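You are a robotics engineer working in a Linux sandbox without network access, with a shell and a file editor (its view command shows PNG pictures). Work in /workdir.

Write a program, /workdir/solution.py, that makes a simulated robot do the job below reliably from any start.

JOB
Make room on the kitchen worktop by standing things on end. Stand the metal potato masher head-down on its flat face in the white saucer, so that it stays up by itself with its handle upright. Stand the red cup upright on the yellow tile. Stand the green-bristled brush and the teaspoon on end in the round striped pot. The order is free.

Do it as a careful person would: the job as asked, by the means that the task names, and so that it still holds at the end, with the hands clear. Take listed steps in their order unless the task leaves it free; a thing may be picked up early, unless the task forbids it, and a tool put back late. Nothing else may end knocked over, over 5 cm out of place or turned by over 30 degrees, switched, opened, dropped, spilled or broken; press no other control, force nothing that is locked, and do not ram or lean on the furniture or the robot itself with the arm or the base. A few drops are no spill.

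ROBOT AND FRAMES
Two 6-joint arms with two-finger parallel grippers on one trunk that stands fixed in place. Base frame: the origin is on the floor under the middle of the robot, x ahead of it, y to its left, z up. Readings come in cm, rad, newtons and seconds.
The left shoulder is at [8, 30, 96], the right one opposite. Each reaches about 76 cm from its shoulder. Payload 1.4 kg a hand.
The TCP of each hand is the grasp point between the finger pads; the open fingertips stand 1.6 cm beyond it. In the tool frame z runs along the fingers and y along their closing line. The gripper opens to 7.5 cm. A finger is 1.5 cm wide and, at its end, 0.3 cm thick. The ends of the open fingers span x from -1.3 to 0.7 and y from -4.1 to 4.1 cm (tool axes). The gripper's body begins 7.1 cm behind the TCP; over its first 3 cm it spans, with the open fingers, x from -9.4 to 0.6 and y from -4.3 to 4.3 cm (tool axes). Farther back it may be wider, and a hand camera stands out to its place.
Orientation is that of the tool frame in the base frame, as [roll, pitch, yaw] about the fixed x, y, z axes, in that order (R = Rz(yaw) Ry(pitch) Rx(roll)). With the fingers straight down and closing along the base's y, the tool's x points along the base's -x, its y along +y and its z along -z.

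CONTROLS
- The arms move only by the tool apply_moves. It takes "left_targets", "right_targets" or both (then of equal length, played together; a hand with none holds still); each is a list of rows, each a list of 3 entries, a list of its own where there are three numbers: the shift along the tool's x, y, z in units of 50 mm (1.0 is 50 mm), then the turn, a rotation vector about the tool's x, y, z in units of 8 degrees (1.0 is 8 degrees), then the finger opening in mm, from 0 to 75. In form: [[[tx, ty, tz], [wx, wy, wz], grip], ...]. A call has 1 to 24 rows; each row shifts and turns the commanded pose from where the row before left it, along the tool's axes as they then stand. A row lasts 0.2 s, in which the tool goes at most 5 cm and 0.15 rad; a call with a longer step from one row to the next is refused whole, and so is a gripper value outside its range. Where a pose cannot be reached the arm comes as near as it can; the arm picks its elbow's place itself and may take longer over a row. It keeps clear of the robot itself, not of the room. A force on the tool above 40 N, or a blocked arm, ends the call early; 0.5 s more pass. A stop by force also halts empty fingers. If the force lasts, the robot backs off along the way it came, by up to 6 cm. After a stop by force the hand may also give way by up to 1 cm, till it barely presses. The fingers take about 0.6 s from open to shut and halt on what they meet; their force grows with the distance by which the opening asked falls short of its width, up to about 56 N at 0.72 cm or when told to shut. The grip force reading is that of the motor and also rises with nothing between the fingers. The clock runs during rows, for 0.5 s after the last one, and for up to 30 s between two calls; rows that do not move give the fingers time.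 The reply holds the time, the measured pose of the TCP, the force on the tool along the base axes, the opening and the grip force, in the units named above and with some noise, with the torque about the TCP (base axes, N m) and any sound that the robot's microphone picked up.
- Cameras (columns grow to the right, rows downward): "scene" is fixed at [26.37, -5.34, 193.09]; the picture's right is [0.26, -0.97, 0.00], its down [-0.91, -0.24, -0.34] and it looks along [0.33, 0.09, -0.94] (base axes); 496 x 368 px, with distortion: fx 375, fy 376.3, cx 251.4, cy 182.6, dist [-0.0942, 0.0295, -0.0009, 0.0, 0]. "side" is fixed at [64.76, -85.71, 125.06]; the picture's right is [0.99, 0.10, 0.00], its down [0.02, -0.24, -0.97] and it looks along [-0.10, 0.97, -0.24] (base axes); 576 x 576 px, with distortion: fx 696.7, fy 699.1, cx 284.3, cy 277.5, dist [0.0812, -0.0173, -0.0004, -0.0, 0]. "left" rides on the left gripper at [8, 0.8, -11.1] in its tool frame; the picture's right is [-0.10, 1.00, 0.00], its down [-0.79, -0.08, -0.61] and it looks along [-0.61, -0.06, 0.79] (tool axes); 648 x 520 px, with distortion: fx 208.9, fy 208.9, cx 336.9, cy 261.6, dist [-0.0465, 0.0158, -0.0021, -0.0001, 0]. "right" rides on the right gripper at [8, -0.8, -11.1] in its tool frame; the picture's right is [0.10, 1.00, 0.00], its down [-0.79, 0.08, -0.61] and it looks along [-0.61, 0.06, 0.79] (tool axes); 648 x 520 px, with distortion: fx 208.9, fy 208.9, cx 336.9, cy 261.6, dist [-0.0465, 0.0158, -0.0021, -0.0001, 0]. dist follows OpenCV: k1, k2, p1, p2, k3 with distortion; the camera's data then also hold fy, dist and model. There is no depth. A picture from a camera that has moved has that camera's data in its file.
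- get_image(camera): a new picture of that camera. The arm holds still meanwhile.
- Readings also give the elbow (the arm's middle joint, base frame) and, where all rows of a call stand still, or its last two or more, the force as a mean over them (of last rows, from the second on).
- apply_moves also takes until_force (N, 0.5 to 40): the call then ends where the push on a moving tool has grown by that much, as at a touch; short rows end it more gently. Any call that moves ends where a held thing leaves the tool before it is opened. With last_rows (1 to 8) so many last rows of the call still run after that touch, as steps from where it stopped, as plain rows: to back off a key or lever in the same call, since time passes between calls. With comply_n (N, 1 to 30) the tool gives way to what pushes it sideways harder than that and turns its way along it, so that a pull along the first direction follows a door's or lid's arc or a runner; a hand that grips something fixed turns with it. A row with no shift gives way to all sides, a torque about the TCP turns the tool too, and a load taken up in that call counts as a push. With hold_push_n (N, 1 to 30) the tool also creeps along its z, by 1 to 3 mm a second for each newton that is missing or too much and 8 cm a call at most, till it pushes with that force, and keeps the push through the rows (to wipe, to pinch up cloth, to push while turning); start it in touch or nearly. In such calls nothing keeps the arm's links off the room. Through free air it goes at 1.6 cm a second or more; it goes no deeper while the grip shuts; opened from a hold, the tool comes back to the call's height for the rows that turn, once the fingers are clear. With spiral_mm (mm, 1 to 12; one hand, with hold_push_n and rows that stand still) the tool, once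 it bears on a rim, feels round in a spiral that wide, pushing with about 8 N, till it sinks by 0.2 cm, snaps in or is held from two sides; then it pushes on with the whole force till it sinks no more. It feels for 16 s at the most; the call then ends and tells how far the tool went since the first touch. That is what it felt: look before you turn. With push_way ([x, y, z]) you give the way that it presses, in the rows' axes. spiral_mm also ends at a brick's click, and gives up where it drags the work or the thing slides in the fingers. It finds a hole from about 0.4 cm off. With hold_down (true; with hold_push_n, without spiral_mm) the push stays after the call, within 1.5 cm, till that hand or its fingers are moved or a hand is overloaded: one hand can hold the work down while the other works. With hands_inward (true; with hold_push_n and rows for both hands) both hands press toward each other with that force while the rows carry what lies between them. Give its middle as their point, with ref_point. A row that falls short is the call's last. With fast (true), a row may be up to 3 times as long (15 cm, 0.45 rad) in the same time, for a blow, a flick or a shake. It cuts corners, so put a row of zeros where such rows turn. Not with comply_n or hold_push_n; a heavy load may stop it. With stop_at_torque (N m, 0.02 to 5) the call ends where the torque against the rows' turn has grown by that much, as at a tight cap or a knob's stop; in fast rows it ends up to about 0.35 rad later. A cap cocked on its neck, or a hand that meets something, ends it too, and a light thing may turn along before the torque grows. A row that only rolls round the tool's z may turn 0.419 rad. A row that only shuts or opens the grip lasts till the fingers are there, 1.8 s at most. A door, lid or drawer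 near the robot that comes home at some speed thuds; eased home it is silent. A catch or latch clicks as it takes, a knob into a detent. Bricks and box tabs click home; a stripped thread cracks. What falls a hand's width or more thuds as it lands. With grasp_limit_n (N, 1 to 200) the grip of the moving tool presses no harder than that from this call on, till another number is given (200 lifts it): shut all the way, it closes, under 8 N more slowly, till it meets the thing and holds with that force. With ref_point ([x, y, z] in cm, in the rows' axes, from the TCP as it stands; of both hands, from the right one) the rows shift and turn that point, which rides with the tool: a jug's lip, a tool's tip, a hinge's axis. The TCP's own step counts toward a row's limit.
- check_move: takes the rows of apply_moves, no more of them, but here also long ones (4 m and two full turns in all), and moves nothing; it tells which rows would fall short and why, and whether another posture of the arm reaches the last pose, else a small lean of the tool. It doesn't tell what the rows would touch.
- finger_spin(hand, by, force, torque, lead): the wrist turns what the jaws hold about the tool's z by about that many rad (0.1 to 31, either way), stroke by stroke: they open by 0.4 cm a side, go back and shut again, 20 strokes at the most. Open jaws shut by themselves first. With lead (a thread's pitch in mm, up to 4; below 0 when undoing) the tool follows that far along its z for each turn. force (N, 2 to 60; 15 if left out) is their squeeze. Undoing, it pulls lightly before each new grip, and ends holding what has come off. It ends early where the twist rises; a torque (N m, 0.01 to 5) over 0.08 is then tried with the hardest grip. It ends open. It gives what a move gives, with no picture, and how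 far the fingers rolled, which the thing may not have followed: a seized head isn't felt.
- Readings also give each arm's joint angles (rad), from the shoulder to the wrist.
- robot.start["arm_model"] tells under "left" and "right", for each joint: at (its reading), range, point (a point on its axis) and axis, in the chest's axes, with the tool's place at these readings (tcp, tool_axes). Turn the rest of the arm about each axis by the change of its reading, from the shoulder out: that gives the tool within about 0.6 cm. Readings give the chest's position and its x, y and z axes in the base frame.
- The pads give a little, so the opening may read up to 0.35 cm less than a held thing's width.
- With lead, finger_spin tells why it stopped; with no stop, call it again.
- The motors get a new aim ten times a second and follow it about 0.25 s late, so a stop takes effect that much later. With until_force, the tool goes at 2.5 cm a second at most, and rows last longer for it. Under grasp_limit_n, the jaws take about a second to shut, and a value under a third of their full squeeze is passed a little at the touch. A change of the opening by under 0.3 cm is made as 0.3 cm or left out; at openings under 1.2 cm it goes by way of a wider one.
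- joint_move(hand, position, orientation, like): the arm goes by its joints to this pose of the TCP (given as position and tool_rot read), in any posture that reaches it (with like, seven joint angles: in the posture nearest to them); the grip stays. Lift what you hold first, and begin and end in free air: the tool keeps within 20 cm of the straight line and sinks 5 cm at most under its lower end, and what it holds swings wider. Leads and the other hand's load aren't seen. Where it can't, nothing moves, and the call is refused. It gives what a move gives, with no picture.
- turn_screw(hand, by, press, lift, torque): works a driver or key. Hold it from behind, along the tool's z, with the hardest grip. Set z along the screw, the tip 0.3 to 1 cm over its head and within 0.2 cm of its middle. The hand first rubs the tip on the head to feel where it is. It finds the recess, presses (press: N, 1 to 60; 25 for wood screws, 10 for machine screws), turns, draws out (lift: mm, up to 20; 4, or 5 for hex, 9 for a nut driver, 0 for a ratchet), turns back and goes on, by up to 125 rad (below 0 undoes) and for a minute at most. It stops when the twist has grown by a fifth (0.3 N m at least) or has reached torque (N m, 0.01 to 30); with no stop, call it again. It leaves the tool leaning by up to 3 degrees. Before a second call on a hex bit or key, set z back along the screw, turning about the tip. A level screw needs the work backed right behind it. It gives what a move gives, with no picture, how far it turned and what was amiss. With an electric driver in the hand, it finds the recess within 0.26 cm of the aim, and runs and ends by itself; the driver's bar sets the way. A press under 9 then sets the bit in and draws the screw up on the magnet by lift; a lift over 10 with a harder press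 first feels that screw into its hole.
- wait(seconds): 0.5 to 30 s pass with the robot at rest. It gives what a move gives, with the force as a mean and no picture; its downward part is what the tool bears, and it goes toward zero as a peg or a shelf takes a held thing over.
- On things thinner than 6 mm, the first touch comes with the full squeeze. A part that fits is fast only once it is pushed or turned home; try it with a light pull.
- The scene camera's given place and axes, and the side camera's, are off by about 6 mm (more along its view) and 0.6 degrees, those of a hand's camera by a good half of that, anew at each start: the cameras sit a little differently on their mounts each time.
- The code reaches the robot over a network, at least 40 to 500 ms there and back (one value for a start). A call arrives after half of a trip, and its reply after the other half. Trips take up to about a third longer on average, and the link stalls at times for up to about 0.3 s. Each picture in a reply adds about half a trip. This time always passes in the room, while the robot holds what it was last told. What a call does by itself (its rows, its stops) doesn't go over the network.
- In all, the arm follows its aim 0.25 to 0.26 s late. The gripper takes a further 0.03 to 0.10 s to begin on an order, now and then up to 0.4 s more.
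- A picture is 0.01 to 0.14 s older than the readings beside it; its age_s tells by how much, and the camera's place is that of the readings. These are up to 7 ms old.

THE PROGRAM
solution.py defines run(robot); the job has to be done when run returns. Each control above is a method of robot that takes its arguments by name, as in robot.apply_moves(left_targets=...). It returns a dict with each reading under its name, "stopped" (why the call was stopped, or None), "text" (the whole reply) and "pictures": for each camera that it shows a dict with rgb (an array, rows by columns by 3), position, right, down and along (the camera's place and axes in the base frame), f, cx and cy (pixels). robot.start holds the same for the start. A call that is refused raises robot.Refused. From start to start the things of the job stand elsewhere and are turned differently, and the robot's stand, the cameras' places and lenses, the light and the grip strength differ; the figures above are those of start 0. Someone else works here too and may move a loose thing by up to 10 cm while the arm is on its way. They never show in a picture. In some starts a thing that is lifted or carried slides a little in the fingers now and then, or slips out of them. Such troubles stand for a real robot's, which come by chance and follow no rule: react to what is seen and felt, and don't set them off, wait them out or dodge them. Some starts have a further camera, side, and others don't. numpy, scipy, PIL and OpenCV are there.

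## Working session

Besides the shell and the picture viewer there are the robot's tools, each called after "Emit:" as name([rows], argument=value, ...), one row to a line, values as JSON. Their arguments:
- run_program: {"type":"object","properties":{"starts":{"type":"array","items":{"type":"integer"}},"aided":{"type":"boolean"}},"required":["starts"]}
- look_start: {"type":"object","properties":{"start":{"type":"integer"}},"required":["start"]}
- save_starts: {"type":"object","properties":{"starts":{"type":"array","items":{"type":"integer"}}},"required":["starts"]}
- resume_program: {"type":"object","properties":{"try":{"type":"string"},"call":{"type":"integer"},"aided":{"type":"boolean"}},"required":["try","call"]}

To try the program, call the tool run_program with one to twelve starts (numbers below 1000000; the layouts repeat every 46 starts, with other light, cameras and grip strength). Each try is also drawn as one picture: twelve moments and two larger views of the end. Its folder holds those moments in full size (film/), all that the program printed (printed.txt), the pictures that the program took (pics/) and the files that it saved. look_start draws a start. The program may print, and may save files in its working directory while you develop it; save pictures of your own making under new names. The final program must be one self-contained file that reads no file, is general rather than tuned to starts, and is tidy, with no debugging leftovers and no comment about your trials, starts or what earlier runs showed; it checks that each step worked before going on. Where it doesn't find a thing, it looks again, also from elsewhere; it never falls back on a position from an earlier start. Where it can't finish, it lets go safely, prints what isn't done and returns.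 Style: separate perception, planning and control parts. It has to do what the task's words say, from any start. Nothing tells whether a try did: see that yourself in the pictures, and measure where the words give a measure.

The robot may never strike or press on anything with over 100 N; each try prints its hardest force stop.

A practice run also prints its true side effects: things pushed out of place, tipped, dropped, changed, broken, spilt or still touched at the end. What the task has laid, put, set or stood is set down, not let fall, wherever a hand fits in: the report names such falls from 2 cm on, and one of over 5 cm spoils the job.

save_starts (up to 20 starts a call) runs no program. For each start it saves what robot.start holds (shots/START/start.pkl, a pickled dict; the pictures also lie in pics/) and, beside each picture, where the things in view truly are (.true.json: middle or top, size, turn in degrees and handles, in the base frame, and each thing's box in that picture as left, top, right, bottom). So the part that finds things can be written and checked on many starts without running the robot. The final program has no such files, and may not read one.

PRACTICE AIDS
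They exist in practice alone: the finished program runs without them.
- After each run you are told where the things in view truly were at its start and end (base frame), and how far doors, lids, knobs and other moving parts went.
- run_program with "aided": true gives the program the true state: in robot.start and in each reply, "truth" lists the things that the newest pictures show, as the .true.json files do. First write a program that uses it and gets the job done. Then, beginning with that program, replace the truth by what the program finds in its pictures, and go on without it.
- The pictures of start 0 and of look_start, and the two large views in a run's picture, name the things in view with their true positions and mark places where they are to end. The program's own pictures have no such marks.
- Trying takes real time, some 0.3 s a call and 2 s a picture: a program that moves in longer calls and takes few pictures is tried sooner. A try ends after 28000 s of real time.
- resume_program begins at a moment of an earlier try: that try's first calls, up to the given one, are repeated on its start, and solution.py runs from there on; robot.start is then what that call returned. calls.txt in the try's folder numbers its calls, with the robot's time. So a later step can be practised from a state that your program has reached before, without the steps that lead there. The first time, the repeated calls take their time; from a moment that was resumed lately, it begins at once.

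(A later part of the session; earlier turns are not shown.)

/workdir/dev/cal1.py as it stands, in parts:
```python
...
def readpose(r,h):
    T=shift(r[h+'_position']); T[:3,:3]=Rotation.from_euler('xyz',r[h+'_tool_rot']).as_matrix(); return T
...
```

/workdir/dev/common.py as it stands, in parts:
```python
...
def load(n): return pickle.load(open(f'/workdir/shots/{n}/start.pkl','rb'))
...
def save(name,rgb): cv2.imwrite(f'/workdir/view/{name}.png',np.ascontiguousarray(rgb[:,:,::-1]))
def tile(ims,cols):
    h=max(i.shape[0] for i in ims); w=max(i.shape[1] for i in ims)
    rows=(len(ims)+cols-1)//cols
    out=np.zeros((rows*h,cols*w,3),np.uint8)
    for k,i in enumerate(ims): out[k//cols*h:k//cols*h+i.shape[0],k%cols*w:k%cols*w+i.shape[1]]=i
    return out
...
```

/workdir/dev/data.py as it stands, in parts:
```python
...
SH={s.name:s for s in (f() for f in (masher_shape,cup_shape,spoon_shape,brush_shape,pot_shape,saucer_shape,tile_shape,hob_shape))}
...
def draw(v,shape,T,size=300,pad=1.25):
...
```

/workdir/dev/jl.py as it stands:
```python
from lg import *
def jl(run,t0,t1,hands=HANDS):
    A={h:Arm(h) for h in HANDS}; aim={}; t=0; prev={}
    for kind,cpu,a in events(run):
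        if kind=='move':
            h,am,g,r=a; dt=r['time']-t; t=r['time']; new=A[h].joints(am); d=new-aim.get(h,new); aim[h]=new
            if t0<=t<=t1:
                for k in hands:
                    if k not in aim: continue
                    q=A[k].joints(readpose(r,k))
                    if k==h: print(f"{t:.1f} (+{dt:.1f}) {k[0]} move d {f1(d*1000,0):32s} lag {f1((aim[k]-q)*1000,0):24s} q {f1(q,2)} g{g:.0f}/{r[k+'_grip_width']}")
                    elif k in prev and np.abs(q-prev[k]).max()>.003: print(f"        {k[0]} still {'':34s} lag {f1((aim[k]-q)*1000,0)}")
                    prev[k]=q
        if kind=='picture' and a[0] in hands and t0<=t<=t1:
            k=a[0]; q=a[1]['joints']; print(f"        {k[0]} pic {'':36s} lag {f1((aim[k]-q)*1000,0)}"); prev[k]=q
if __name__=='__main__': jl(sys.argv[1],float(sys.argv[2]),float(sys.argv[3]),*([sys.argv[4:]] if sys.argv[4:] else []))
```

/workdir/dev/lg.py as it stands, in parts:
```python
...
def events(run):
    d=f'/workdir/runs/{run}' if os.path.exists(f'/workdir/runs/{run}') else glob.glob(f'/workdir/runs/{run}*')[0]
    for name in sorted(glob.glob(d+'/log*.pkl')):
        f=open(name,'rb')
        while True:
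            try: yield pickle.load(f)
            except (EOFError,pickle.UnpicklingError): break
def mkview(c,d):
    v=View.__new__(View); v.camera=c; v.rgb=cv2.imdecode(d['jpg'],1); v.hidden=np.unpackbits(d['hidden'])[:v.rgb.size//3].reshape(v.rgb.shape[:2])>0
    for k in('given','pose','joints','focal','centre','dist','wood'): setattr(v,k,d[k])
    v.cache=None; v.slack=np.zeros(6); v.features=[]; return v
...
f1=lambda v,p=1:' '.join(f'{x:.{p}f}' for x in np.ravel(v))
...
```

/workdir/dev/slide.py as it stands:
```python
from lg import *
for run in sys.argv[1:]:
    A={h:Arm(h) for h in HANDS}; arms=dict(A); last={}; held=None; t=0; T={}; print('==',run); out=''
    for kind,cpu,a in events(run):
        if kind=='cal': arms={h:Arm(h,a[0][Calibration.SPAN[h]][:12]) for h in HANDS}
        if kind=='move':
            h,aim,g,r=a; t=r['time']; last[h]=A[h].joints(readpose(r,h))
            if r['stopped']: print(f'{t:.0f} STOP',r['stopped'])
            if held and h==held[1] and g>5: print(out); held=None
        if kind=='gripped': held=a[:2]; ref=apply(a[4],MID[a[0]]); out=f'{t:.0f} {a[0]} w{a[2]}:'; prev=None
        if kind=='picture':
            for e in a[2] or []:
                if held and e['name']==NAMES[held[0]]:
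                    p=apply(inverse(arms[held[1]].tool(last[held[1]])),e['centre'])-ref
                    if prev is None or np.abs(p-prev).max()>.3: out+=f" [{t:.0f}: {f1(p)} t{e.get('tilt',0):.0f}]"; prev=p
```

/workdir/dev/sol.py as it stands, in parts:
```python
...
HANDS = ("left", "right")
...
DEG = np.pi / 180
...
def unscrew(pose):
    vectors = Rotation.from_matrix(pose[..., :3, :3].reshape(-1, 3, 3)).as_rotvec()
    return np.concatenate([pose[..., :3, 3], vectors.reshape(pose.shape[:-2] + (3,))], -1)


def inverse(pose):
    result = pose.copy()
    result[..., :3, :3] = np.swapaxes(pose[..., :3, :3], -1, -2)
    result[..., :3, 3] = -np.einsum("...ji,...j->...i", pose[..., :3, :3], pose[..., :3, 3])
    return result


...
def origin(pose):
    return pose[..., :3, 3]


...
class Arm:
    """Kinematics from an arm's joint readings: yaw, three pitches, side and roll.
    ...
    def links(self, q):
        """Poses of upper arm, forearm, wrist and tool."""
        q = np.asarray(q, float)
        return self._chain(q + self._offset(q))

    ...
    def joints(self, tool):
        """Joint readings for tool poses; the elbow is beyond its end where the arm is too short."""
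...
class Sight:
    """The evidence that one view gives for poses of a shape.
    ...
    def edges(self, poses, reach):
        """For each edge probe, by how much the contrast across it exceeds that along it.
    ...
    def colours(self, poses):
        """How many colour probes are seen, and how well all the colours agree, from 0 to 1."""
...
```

```bash
cd /workdir/dev; python3 - <<'E'
from lg import *
A=Arm('right')
for tag,t,aim,P,q in pickle.load(open('../runs/010_start6/x1.pkl','rb')):
    tw=unscrew(inverse(P)@aim)
    print(f"{t:.1f} {tag:10s} lag {f1(origin(aim)-origin(P)):16s} pitch {tw[4]/DEG:5.1f}  joints {f1((A.joints(aim)-q)[1:4]*1000,0)}")
E
```

```text
188.3 to 1.1     lag 0.3 0.5 -0.8     pitch   0.0  joints 11 14 -25
189.4 wait       lag 0.3 0.5 -0.8     pitch   0.0  joints 11 14 -25
190.6 wait       lag 0.3 0.5 -0.8     pitch   0.0  joints 11 14 -25
191.7 wait       lag 0.3 0.5 -0.8     pitch   0.0  joints 11 14 -25
193.3 down       lag 0.1 0.5 -1.4     pitch   0.9  joints 15 23 -23
194.5 wait       lag 0.1 0.5 -1.4     pitch   0.9  joints 15 23 -23
195.6 wait       lag 0.1 0.5 -1.4     pitch   0.9  joints 15 23 -23
196.9 wait       lag 0.1 0.5 -1.4     pitch   0.9  joints 15 23 -23
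198.1 wait       lag 0.1 0.5 -1.4     pitch   0.9  joints 15 23 -23
199.8 up         lag -0.1 0.4 0.3     pitch  -0.8  joints -16 20 -20
200.9 wait       lag -0.1 0.4 0.3     pitch  -0.8  joints -14 20 -20
202.1 wait       lag -0.1 0.4 0.3     pitch  -0.8  joints -14 20 -20
203.2 wait       lag -0.1 0.3 0.3     pitch  -0.8  joints -14 20 -20
204.3 wait       lag -0.1 0.3 0.2     pitch  -0.8  joints -14 20 -20
207.4 down slow  lag 0.1 0.4 -1.2     pitch   0.9  joints 15 14 -14
208.5 wait       lag 0.1 0.4 -1.2     pitch   0.9  joints 15 14 -14
209.7 wait       lag 0.1 0.4 -1.2     pitch   0.9  joints 15 14 -14
210.8 wait       lag 0.1 0.4 -1.2     pitch   0.9  joints 15 14 -14
213.5 to 0.8     lag 0.3 0.4 -0.9     pitch   0.5  joints 20 1 -13
214.6 wait       lag 0.3 0.4 -1.0     pitch   0.4  joints 20 1 -13
215.8 wait       lag 0.3 0.4 -1.0     pitch   0.5  joints 20 1 -13
216.9 wait       lag 0.3 0.4 -1.0     pitch   0.5  joints 20 1 -13
218.6 down       lag 0.2 0.3 -1.6     pitch   1.1  joints 15 27 -21
219.7 wait       lag 0.2 0.3 -1.6     pitch   1.1  joints 15 27 -21
220.9 wait       lag 0.2 0.3 -1.6     pitch   1.1  joints 15 25 -21
222.0 wait       lag 0.2 0.3 -1.6     pitch   1.1  joints 15 25 -21
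223.1 wait       lag 0.2 0.3 -1.6     pitch   1.1  joints 15 25 -21
224.8 up         lag -0.1 0.3 0.2     pitch  -0.8  joints -18 30 -27
225.9 wait       lag -0.1 0.2 0.2     pitch  -0.8  joints -18 30 -27
227.1 wait       lag -0.1 0.2 0.2     pitch  -0.7  joints -18 30 -27
228.2 wait       lag -0.0 0.2 0.1     pitch  -0.7  joints -18 32 -27
229.3 wait       lag -0.0 0.2 0.1     pitch  -0.7  joints -16 32 -27
232.4 down slow  lag 0.1 0.3 -1.6     pitch   1.0  joints 5 46 -33
233.5 wait       lag 0.1 0.3 -1.6     pitch   0.9  joints 5 46 -33
234.7 wait       lag 0.1 0.3 -1.5     pitch   0.9  joints 5 44 -33
235.8 wait       lag 0.1 0.3 -1.5     pitch   0.9  joints 5 44 -33
238.4 to 0.6     lag 0.1 0.2 -0.7     pitch  -0.0  joints -25 75 -53
239.6 wait       lag 0.1 0.2 -0.7     pitch  -0.0  joints -23 75 -53
240.7 wait       lag 0.1 0.2 -0.7     pitch  -0.0  joints -23 75 -53
241.9 wait       lag 0.1 0.2 -0.7     pitch  -0.0  joints -23 75 -53
243.5 down       lag 0.0 0.3 -1.0     pitch   0.4  joints -15 68 -46
244.7 wait       lag 0.0 0.3 -1.0     pitch   0.4  joints -15 68 -46
245.8 wait       lag 0.0 0.3 -1.0     pitch   0.4  joints -15 66 -46
247.0 wait       lag 0.0 0.3 -1.0     pitch   0.4  joints -15 66 -46
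248.1 wait       lag 0.0 0.3 -1.0     pitch   0.4  joints -15 66 -46
249.9 up         lag 0.0 0.3 0.2      pitch  -0.8  joints -17 33 -30
251.0 wait       lag 0.0 0.3 0.2      pitch  -0.8  joints -17 33 -30
252.2 wait       lag 0.0 0.3 0.2      pitch  -0.8  joints -17 33 -30
253.3 wait       lag 0.0 0.3 0.2      pitch  -0.8  joints -17 35 -30
254.5 wait       lag 0.0 0.3 0.2      pitch  -0.8  joints -17 35 -30
257.6 down slow  lag 0.0 0.2 -1.4     pitch   0.7  joints -22 92 -58
258.7 wait       lag 0.0 0.2 -1.4     pitch   0.8  joints -20 92 -58
259.9 wait       lag 0.0 0.2 -1.4     pitch   0.7  joints -20 92 -58
261.1 wait       lag 0.0 0.2 -1.4     pitch   0.7  joints -20 92 -58
263.7 to 0.45    lag 0.0 0.3 -0.6     pitch   0.0  joints -51 127 -73
264.9 wait       lag 0.1 0.3 -0.3     pitch  -0.4  joints -50 113 -71
266.0 wait       lag 0.1 0.3 -0.3     pitch  -0.4  joints -50 113 -71
267.2 wait       lag 0.1 0.3 -0.3     pitch  -0.4  joints -48 113 -71
268.8 down       lag 0.0 0.2 -2.1     pitch   1.9  joints -37 143 -73
269.9 wait       lag 0.1 0.3 -1.7     pitch   1.2  joints -42 139 -78
271.1 wait       lag 0.0 0.3 -1.7     pitch   1.2  joints -42 141 -78
272.2 wait       lag 0.0 0.3 -1.7     pitch   1.2  joints -42 141 -78
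273.4 wait       lag 0.0 0.3 -1.7     pitch   1.3  joints -42 141 -78
275.0 up         lag 0.2 0.2 0.5      pitch  -1.6  joints -57 113 -82
276.2 wait       lag 0.1 0.2 0.7      pitch  -1.6  joints -61 110 -75
277.3 wait       lag 0.1 0.2 0.7      pitch  -1.5  joints -61 108 -75
278.5 wait       lag 0.1 0.2 0.7      pitch  -1.5  joints -61 108 -75
279.6 wait       lag 0.1 0.2 0.6      pitch  -1.5  joints -61 108 -75
282.7 down slow  lag 0.1 0.3 -1.3     pitch   0.7  joints -33 113 -66
283.8 wait       lag 0.1 0.3 -1.3     pitch   0.7  joints -33 113 -66
285.0 wait       lag 0.1 0.3 -1.3     pitch   0.8  joints -33 113 -66
286.1 wait       lag 0.1 0.3 -1.3     pitch   0.8  joints -35 113 -66
288.8 to 0.33    lag 0.3 0.3 -0.4     pitch  -0.3  joints -5 32 -31
290.0 wait       lag 0.3 0.3 -0.7     pitch   0.2  joints -5 39 -31
291.1 wait       lag 0.3 0.3 -0.7     pitch   0.2  joints -5 39 -31
292.2 wait       lag 0.2 0.3 -0.7     pitch   0.3  joints -5 39 -31
293.9 down       lag 0.4 0.3 1.6      pitch  -2.9  joints -31 25 -45
295.0 wait       lag 0.1 0.2 -0.0     pitch  -0.5  joints -13 32 -27
296.2 wait       lag 0.2 0.2 0.3      pitch  -1.0  joints -11 23 -27
297.3 wait       lag 0.2 0.2 0.3      pitch  -1.0  joints -11 23 -27
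298.4 wait       lag 0.2 0.2 0.3      pitch  -1.0  joints -11 23 -27
300.1 up         lag 0.2 0.3 -1.5     pitch   1.4  joints 20 9 -5
301.2 wait       lag 0.3 0.3 -1.5     pitch   1.3  joints 10 33 -20
302.4 wait       lag 0.3 0.3 -1.5     pitch   1.3  joints 10 33 -20
303.5 wait       lag 0.3 0.3 -1.5     pitch   1.3  joints 10 33 -20
304.7 wait       lag 0.3 0.3 -1.5     pitch   1.3  joints 10 33 -20
307.7 down slow  lag -0.0 0.2 -2.0    pitch   2.4  joints 18 25 -3
308.9 wait       lag 0.2 0.3 -1.3     pitch   1.0  joints 10 26 -19
310.0 wait       lag 0.2 0.3 -1.5     pitch   1.2  joints 10 30 -19
311.1 wait       lag 0.2 0.3 -1.5     pitch   1.2  joints 10 30 -19
```

```bash
cd /workdir/dev; cat > fr.py <<'E'
from lg import *
A={h:Arm(h) for h in HANDS}
rows=[]
for run in sorted(glob.glob('../runs/'+sys.argv[1]+'*')):
    aim={}; held=None; run=os.path.basename(run)
    for kind,cpu,a in events(run):
        if kind=='gripped': held=a[:2]
        if kind=='move':
            h,am,g,r=a; new=A[h].joints(am); q=A[h].joints(readpose(r,h)); P=readpose(r,h)
            if held and h==held[1] and g>5: held=None
            if h in aim and not r['stopped'] and min(q[2],new[2])>.6 and P[2,3]>(95 if not held else 97):
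                rows.append((run,h,new-aim[h],new-q,q,held[0] if held and held[1]==h else ''))
            aim[h]=q if r['stopped'] else new
D=np.array([r[2] for r in rows]); Lg=np.array([r[3] for r in rows])*1000; Q=np.array([r[4] for r in rows]); load=np.array([r[5] for r in rows]); who=np.array([r[0]+r[1] for r in rows])
arm=A['left']; links=arm.links(Q)
rad=lambda p:np.hypot(p[:,0]-6,p[:,1]-30)
tip=rad(origin(links[3])); lev=[None,tip-2,tip-rad(origin(links[1]))*np.sign(np.sin(Q[:,1])*26.4+2),tip-rad(origin(links[2]))]
print(len(rows))
for j in range(6):
    m=np.abs(D[:,j])>.07; s=np.sign(D[:,j]); l=lev[j]/50 if j in(1,2,3) else 0*s
    F=np.c_[s,s*np.abs(l),1+0*s,l,l*(load=='cup'),l*(load=='masher'),l*(load=='brush')]
    w=np.ones(m.sum())
    for _ in range(8):
        c=np.linalg.lstsq(F[m]*w[:,None],Lg[m,j]*w,rcond=None)[0]; e=Lg[m,j]-F[m]@c; w=1/np.sqrt(1+(e/5)**2)
    print(j,m.sum(),'s,s*l,1,l,cup,masher,brush',f1(c),'err p50/p90',f1(np.percentile(np.abs(e),[50,90])))
    print('    per arm friction',f1([np.median((Lg[:,j]*s)[m&(who==k)&(load=='')&(s>0)])/2+np.median((Lg[:,j]*s)[m&(who==k)&(load=='')&(s<0)])/2 for k in np.unique(who)],0))
E
python3 fr.py 009
```

```text
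552
0 239 s,s*l,1,l,cup,masher,brush 4.0 0.0 -0.3 0.0 0.0 0.0 0.0 err p50/p90 2.2 6.5
    per arm friction 3 3 5 4 4 6 5 4 3 6 2 4
1 327 s,s*l,1,l,cup,masher,brush -2.3 14.2 0.4 -1.8 -10.6 -5.2 -0.4 err p50/p90 2.9 8.7
    per arm friction 11 7 8 11 10 11 9 9 9 8 8 8
2 386 s,s*l,1,l,cup,masher,brush 2.3 7.9 3.2 -5.6 -1.7 -3.7 -1.9 err p50/p90 4.6 13.9
    per arm friction 8 7 9 11 9 9 9 5 8 8 9 9
3 395 s,s*l,1,l,cup,masher,brush 4.2 9.6 0.1 -0.4 -52.9 -43.2 -19.7 err p50/p90 4.5 12.9
    per arm friction 8 5 7 9 8 8 10 6 7 7 7 6
4 210 s,s*l,1,l,cup,masher,brush 6.3 0.0 -0.7 0.0 0.0 0.0 0.0 err p50/p90 2.8 7.9
    per arm friction 6 5 6 9 5 5 6 8 6 5 8 5
5 213 s,s*l,1,l,cup,masher,brush 5.6 0.0 -0.3 0.0 0.0 0.0 0.0 err p50/p90 2.9 7.1
    per arm friction 5 5 7 6 4 7 5 4 6 5 5 6
```

```bash
cd /workdir/dev
cat > gv.py <<'E'
from lg import *
# gv.py name kind runs... : pictures of each grasp/follow event with the estimate drawn
name,what=sys.argv[1:3]; ims=[]
for run in sys.argv[3:]:
    V=[]; t=0
    for kind,cpu,a in events(run):
        if kind=='move': V=[]; t=a[3]['time']
        if kind=='picture': V.append((a[0],a[1]))
        if kind==what and a[0]==name:
            for c,d in V:
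                v=mkview(c,d)
                try: im=draw(v,SH[name],a[1],size=240,pad=1.3)
                except ValueError: continue
                cv2.putText(im,f'{run[4:]} {t:.0f} {c}',(2,12),0,.42,(255,255,0),1); ims.append(im)
            V=[]
save('gv',tile(ims[:30],6))
E
python3 gv.py teaspoon grasp 009_start0 009_start1/ 009_start4 009_start8 009_start11
```

```text
(no output)
```

View /workdir/view/gv.png

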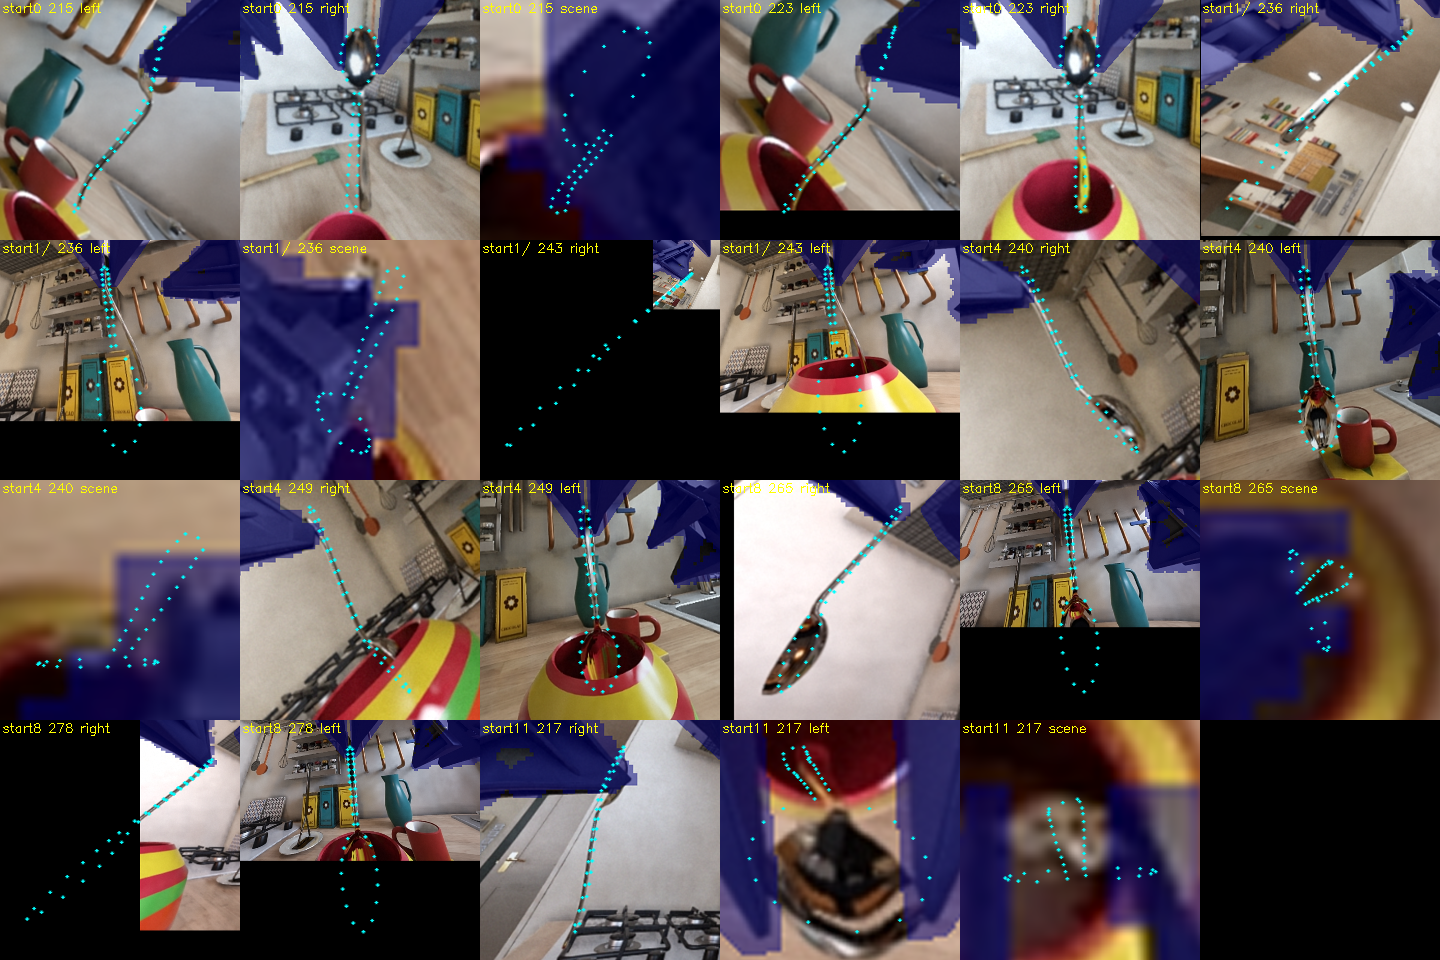

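```bash
cd /workdir/dev; export OMP_NUM_THREADS=1; python3 lg.py 009_start8/ sfgc 60 | cut -c1-190 | grep -v mosaic | tail -n +11 | uniq -f1; python3 slide.py 009_start0 009_start1/ 009_start4 009_start6 009_start8 009_start11 | cut -c1-250; python3 gv.py teaspoon follow 009_start0 009_start1/ 009_start4 009_start8 009_start11
```

```text
82 PLAN masher left cost 1.6 berth tcp 0.0 0.0 15.5 z 0.85 -0.49 -0.17
94 follow masher err 0.0 0.2 0.0 y-2 q 1.67 0.28
99 follow masher err 0.2 0.1 0.0 y-1 q 0.41 0.53
106 GRIPPED masher w0.43 err 0.3 0.1 0.0 y-27
123 pic16 right masher->74.4 22.9 111.8 y-4
123 follow saucer err -0.1 -0.1 0.0 q 1.71 0.28
123 grasp masher err 0.2 0.2 -0.5 y-1 q 1.72 0.21 d 0.3 -0.0 0.0 0 0 0 | was 0.2 0.3 -0.1 y-0 | kept 0.2 0.2 -0.5 y-1 | slid 0.2 0.4 -0.5 y-1 sc 33.9 32.0 tilt 0/1
132 pic19 right masher->74.8 22.9 107.0 y-4
132 follow saucer err -0.1 -0.1 0.0 q 1.00 0.30
132 grasp masher err -0.0 0.2 -0.3 y-0 q 1.13 0.25 d -0.1 0.1 -0.2 1 -0 0 | was 0.1 0.1 -0.4 y0 | kept -0.0 0.2 -0.3 y-0 | slid 0.2 0.2 -0.3 y2 sc 25.4 25.4 tilt 0/0
139 RELEASE masher at 75.0 22.8 91.4
144 pic21 left masher->75.1 22.7 105.0 y-3
144 follow saucer err 0.1 0.0 0.0 q 1.73 0.27
144 follow masher err 0.0 0.1 -0.0 y1 q 2.47 0.26
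144 PLAN cup right cost 0.4 berth tcp -0.1 0.1 3.9 z 0.66 -0.38 -0.64
158 follow cup err 0.1 0.0 0.0 y0 q 1.38 0.21
158 search cup err -0.6 0.2 -0.9 y-163 q 1.31 0.07
164 follow cup err -0.4 0.1 0.0 y14 q 0.57 0.19
164 search cup err -1.0 -3.1 0.0 y143 q 0.80 0.20
164 follow teaspoon err 0.2 -0.1 0.0 y1 q 1.00 0.07
171 GRIPPED cup w6.2 err -0.2 0.4 -0.1 y6
180 pic27 right ee cup->65.7 -10.6 98.4 y69
180 follow tile err -0.0 0.2 0.0 y-88 q 1.33 0.34
185 RELEASE cup at 65.6 -11.8 92.2
190 pic29 right ee cup->66.1 -10.3 95.2 y66
190 follow tile err -0.1 -0.2 0.0 y-90 q 1.36 0.31
190 follow cup err -0.1 0.1 0.0 y6 q 1.16 0.30
196 search teaspoon err 0.3 0.8 0.0 y2 q 4.00 0.10
203 search teaspoon err 0.3 0.7 0.0 y3 q 5.00 0.10
208 search teaspoon err 0.5 0.5 0.0 y1 q 5.00 0.11
214 follow cup err -0.2 0.1 0.0 y3 q 0.57 0.20
214 search teaspoon err 0.5 0.5 0.0 y1 q 5.00 0.10
219 follow brush err -0.3 0.1 0.0 y3 q 0.77 0.01
219 search brush err 12.3 2.2 0.0 y-134 q 0.73 0.15
219 search teaspoon err 40.0 -22.2 0.0 y146 q 4.90 0.11
228 follow cup err 0.3 0.2 0.0 y5 q 0.80 0.10
228 follow brush err 12.6 2.5 0.0 y-137 q 1.00 0.00
228 search brush err 0.1 0.0 0.0 y-0 q 1.00 0.33
228 search teaspoon err 0.4 0.5 0.0 y2 q 5.00 0.12
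228 PLAN teaspoon left cost 3.3 berth tcp -5.5 -0.0 1.6 z -0.00 0.00 -1.00
235 follow cup err 0.0 0.2 0.0 y-2 q 0.80 0.08
235 follow teaspoon err 0.2 0.5 0.0 y1 q 1.65 0.23
240 follow teaspoon err 0.2 0.6 0.0 y2 q 0.82 0.28
245 GRIPPED teaspoon w0.82 err 0.2 0.7 0.1 y2
265 pic41 right aspoon->49.5 -0.9 111.5 y34
265 follow pot err 0.2 -0.0 0.0 q 0.56 0.19
265 search pot err 0.1 -0.2 0.0 q 0.55 0.20
265 grasp teaspoon err 0.4 -0.0 0.0 y-14 q 1.52 0.25 d 0.7 0.1 -0.0 2 -8 0 | was -0.3 -0.2 0.7 y156 | kept 0.2 -0.0 -0.0 y138 | slid 0.4 -0.0 0.0 y-14 sc 10.5 15.4 tilt 2/93
278 pic44 right aspoon->48.9 -1.4 106.3 y-176
278 grasp teaspoon err 0.3 0.3 0.1 y-0 q 0.90 0.35 d 0.0 -0.0 0.1 -1 2 1 | was 0.4 0.2 0.2 y8 | kept 0.3 0.3 0.1 y-0 | slid 0.4 0.3 0.8 y3 sc 14.6 14.4 tilt 8/84
286 RELEASE teaspoon at 49.9 -0.9 98.8
291 pic46 left aspoon->49.6 -1.0 98.3 y-155
291 follow pot err 0.1 -0.1 0.0 q 1.39 0.17
291 search pot err 0.1 -0.1 0.0 q 1.39 0.17
291 PLAN brush left cost 2.6 berth tcp 4.0 0.1 1.7 z -0.34 -0.11 -0.93
305 follow cup err -0.0 0.2 0.0 y-2 q 0.80 0.08
305 follow brush err 0.0 0.1 0.0 y-0 q 1.77 0.37
312 follow brush err -0.0 0.1 0.0 y-0 q 0.92 0.47
320 GRIPPED brush w3.56 err 0.0 -0.0 0.3 y-0
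346 pic52 right  brush->46.2 -1.3 115.1 y-133
346 follow pot err 0.2 0.3 0.0 q 1.00 0.19
346 search pot err 0.2 0.3 0.0 q 1.01 0.19
346 grasp brush err 0.4 0.2 0.3 y36 q 2.33 0.35 d 0.0 0.1 0.0 -0 -0 -0 | was 0.3 0.1 0.3 y57 | kept 0.4 0.2 0.3 y36 | slid 0.3 0.1 0.8 y19 sc 40.3 41.9 tilt 1/92
358 pic55 right  brush->46.4 -1.7 109.7 y-172
358 follow pot err 0.2 0.3 0.0 q 0.65 0.31
358 grasp brush err 0.4 0.2 0.5 y-15 q 1.12 0.40 d -0.2 0.0 -0.1 0 -0 0 | was 0.4 0.1 0.2 y-52 | kept 0.4 0.2 0.5 y-15 | slid 0.4 0.2 1.4 y-130 sc 24.9 23.0 tilt 1/91
366 RELEASE brush at 47.5 -1.6 102.3
371 pic57 left  brush->49.3 -0.3 101.4 y35
371 follow pot err 0.3 0.2 0.0 q 1.75 0.19
371 search pot err 0.3 0.2 0.0 q 1.76 0.19
389 follow cup err 0.1 0.2 0.0 y-1 q 0.80 0.09
== 009_start0
100 masher w0.45: [115: -0.3 -0.1 -0.3 t1]
154 cup w6.33: [162: -0.0 0.0 -0.7 t1]
196 teaspoon w2.74: [215: -0.0 0.0 0.1 t85]
253 brush w2.38: [268: 0.7 -0.5 -0.3 t84]
== 009_start1/
103 masher w0.43: [118: 0.2 -0.2 -0.2 t1]
158 cup w6.44: [172: -0.0 -0.1 -0.1 t6]
214 teaspoon w0.97: [236: -2.6 -0.4 -0.6 t97]
284 brush w2.96: [301: -0.1 0.0 -0.1 t84]
== 009_start4
110 masher w0.43: [126: 0.2 -0.3 -0.8 t1] [134: 0.8 0.0 -0.7 t2]
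180 cup w6.37: [188: 0.6 -0.0 -0.1 t0]
220 teaspoon w0.8: [240: -0.4 -0.3 0.8 t98]
290 brush w0.0:
339 STOP stopped in row 5 (left hand): the held thing left the tool; the commanded pose is now the measured one
337 brush w0.64:
371 brush w0.0:
413 STOP stopped in row 23 (left hand): the held thing left the tool; the commanded pose is now the measured one
404 brush w2.27:
454 brush w1.58: [473: -0.3 0.1 0.1 t89]
== 009_start6
119 masher w0.44: [134: 0.1 -0.5 -0.1 t1] [143: -0.0 -0.2 -0.1 t2]
263 STOP stopped in row 3 (right hand): the arm was blocked; the commanded pose is now the measured one
266 STOP stopped in row 5 (right hand): the force on the tool passed its limit at 40 N (the readings are from after the stop); the commanded pose is now the measured one
270 STOP stopped in row 1 (right hand): the arm was blocked (hand on something outside); the commanded pose is now the measured one
272 STOP stopped in row 1 (right hand): the arm was blocked (hand on something outside); the commanded pose is now the measured one
274 STOP stopped in row 1 (right hand): the arm was blocked (hand on something outside); the commanded pose is now the measured one
275 STOP stopped in row 1 (right hand): the arm was blocked (hand on something outside); the commanded pose is now the measured one
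180 cup w6.29: [190: -1.5 -0.0 -0.2 t3] [190: -4.0 -0.1 -1.9 t1] [196: 0.9 0.5 -0.1 t3] [203: 2.8 0.0 -0.3 t2] [203: 1.3 -0.0 -0.7 t4] [227: 1.5 0.3 -0.7 t3] [235: 4.6 -0.0 1.6 t0] [240: 0.3 -0.0 -0.4 t3] [248: 1.1 0.4 -0.3 t1] [258: 11.3 0.5 4.3 t0]
286 STOP stopped in row 1 (right hand): the arm was blocked (hand on something outside); the commanded pose is now the measured one
287 STOP stopped in row 1 (right hand): the arm was blocked (hand on something outside); the commanded pose is now the measured one
306 STOP stopped in row 1 (right hand): the arm was blocked (hand on something outside); the commanded pose is now the measured one
307 STOP stopped in row 1 (right hand): the arm was blocked (hand on something outside); the commanded pose is now the measured one
326 STOP stopped in row 1 (right hand): the arm was blocked (hand on something outside); the commanded pose is now the measured one
327 STOP stopped in row 1 (right hand): the arm was blocked (hand on something outside); the commanded pose is now the measured one
344 STOP stopped in row 1 (right hand): the arm was blocked (hand on something outside); the commanded pose is now the measured one
345 STOP stopped in row 1 (right hand): the arm was blocked (hand on something outside); the commanded pose is now the measured one
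363 STOP stopped in row 1 (right hand): the arm was blocked (hand on something outside); the commanded pose is now the measured one
364 STOP stopped in row 1 (right hand): the arm was blocked (hand on something outside); the commanded pose is now the measured one
381 STOP stopped in row 1 (right hand): the arm was blocked (hand on something outside); the commanded pose is now the measured one
382 STOP stopped in row 1 (right hand): the arm was blocked (hand on something outside); the commanded pose is now the measured one
397 STOP stopped in row 1 (right hand): the arm was blocked (hand on something outside); the commanded pose is now the measured one
398 STOP stopped in row 1 (right hand): the arm was blocked (hand on something outside); the commanded pose is now the measured one
414 STOP stopped in row 1 (right hand): the arm was blocked (hand on something outside); the commanded pose is now the measured one
415 STOP stopped in row 1 (right hand): the arm was blocked (hand on something outside); the commanded pose is now the measured one
426 STOP stopped in row 1 (right hand): the arm was blocked (hand on something outside); the commanded pose is now the measured one
428 STOP stopped in row 1 (right hand): the arm was blocked (hand on something outside); the commanded pose is now the measured one
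439 STOP stopped in row 1 (right hand): the arm was blocked (hand on something outside); the commanded pose is now the measured one
440 STOP stopped in row 1 (right hand): the arm was blocked (hand on something outside); the commanded pose is now the measured one
467 STOP stopped in row 1 (right hand): the arm was blocked (hand on something outside); the commanded pose is now the measured one
468 STOP stopped in row 1 (right hand): the arm was blocked (hand on something outside); the commanded pose is now the measured one
491 STOP stopped in row 1 (right hand): the arm was blocked (hand on something outside); the commanded pose is now the measured one
492 STOP stopped in row 1 (right hand): the arm was blocked (hand on something outside); the commanded pose is now the measured one
513 STOP stopped in row 1 (right hand): the arm was blocked (hand on something outside); the commanded pose is now the measured one
514 STOP stopped in row 1 (right hand): the arm was blocked (hand on something outside); the commanded pose is now the measured one
543 STOP stopped in row 1 (right hand): the arm was blocked (hand on something outside); the commanded pose is now the measured one
544 STOP stopped in row 1 (right hand): the arm was blocked (hand on something outside); the commanded pose is now the measured one
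567 STOP stopped in row 1 (right hand): the arm was blocked (hand on something outside); the commanded pose is now the measured one
568 STOP stopped in row 1 (right hand): the arm was blocked (hand on something outside); the commanded pose is now the measured one
594 STOP stopped in row 1 (right hand): the arm was blocked (hand on something outside); the commanded pose is now the measured one
596 STOP stopped in row 1 (right hand): the arm was blocked (hand on something outside); the commanded pose is now the measured one
605 STOP stopped in row 1 (right hand): the arm was blocked (hand on something outside); the commanded pose is now the measured one
606 STOP stopped in row 1 (right hand): the arm was blocked (hand on something outside); the commanded pose is now the measured one
616 STOP stopped in row 1 (right hand): the arm was blocked (hand on something outside); the commanded pose is now the measured one
617 STOP stopped in row 1 (right hand): the arm was blocked (hand on something outside); the commanded pose is now the measured one
627 STOP stopped in row 1 (right hand): the arm was blocked (hand on something outside); the commanded pose is now the measured one
628 STOP stopped in row 1 (right hand): the arm was blocked (hand on something outside); the commanded pose is now the measured one
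635 STOP stopped in row 1 (right hand): the arm was blocked (hand on something outside); the commanded pose is now the measured one
636 STOP stopped in row 1 (right hand): the arm was blocked (hand on something outside); the commanded pose is now the measured one
639 STOP stopped in row 1 (right hand): the arm was blocked (hand on something outside); the commanded pose is now the measured one
== 009_start8
106 masher w0.43: [123: -0.1 -0.3 -0.3 t1]
171 cup w6.2: [180: 0.1 -0.2 -0.5 t1]
245 teaspoon w0.82: [265: 0.7 0.2 0.5 t93]
320 brush w3.56: [346: 0.3 -0.1 -0.1 t92]
== 009_start11
106 masher w0.45: [123: -0.2 -0.3 -0.0 t1]
160 cup w6.26: [165: 0.3 -0.0 -0.5 t0]
198 teaspoon w2.66: [217: -0.2 0.0 -0.0 t97]
264 brush w2.38: [279: 0.6 -0.1 -0.4 t84]
```

View /workdir/view/gv.png

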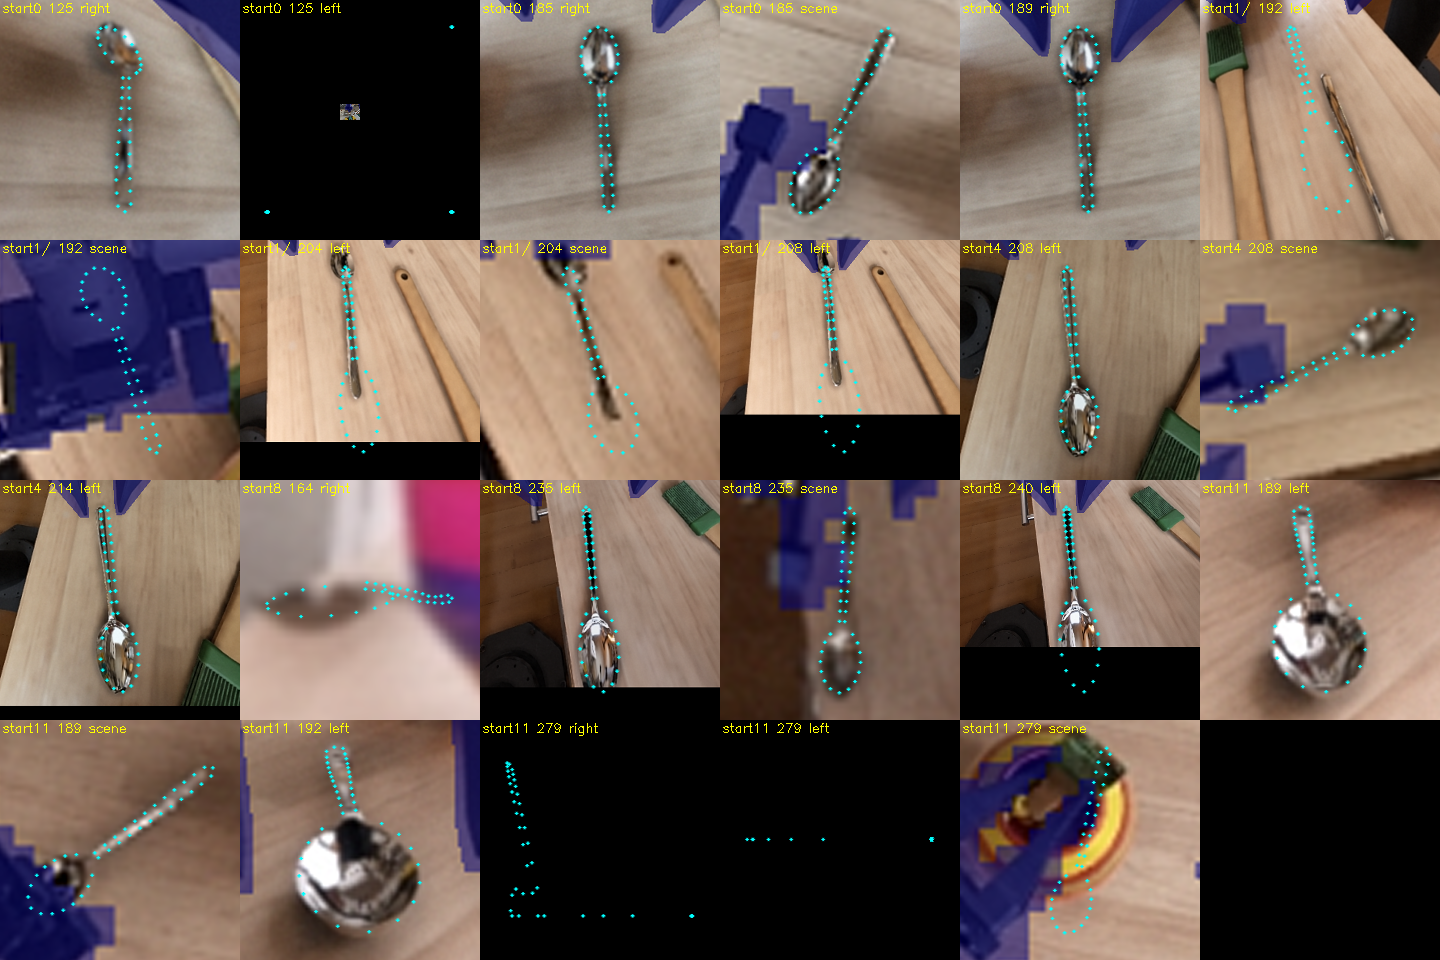

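```bash
cd /workdir/dev; cat > gw.py <<'E'
from lg import *
# gw.py run:name:t ... : pictures of the follow event at about t, with the estimate drawn
ims=[]
for arg in sys.argv[1:]:
    run,name,tt=arg.split(':'); V=[]; t=0
    for kind,cpu,a in events(run):
        if kind=='move': V=[]; t=a[3]['time']
        if kind=='picture': V.append((a[0],a[1]))
        if kind in('follow','search','grasp') and a[0]==name and abs(t-float(tt))<1.1:
            for c,d in V:
                v=mkview(c,d); s=Sight(v,SH[name]); e=s.edges(a[1][None],1.2)
                if np.isfinite(e).mean()<.05: continue
                im=draw(v,SH[name],a[1],size=280,pad=1.4)
                cv2.putText(im,f'{run[4:]} {t:.0f} {c} {np.isfinite(e).mean():.2f} e{np.nanmean(e):.2f} c{s.colours(a[1][None])[1][0]:.2f}',(2,12),0,.42,(255,255,0),1); ims.append(im)
            break
save('gv',tile(ims,5))
E
python3 gw.py 009_start6:saucer:134 009_start6:saucer:143 009_start6:saucer:152 009_start11:pot:217 009_start11:pot:279 009_start1/:pot:332 009_start4:pot:473 009_start8:cup:305 009_start8:cup:164 009_start11:cup:176 009_start0:brush:150  009_start8:brush:219
```

```text
(no output)
```

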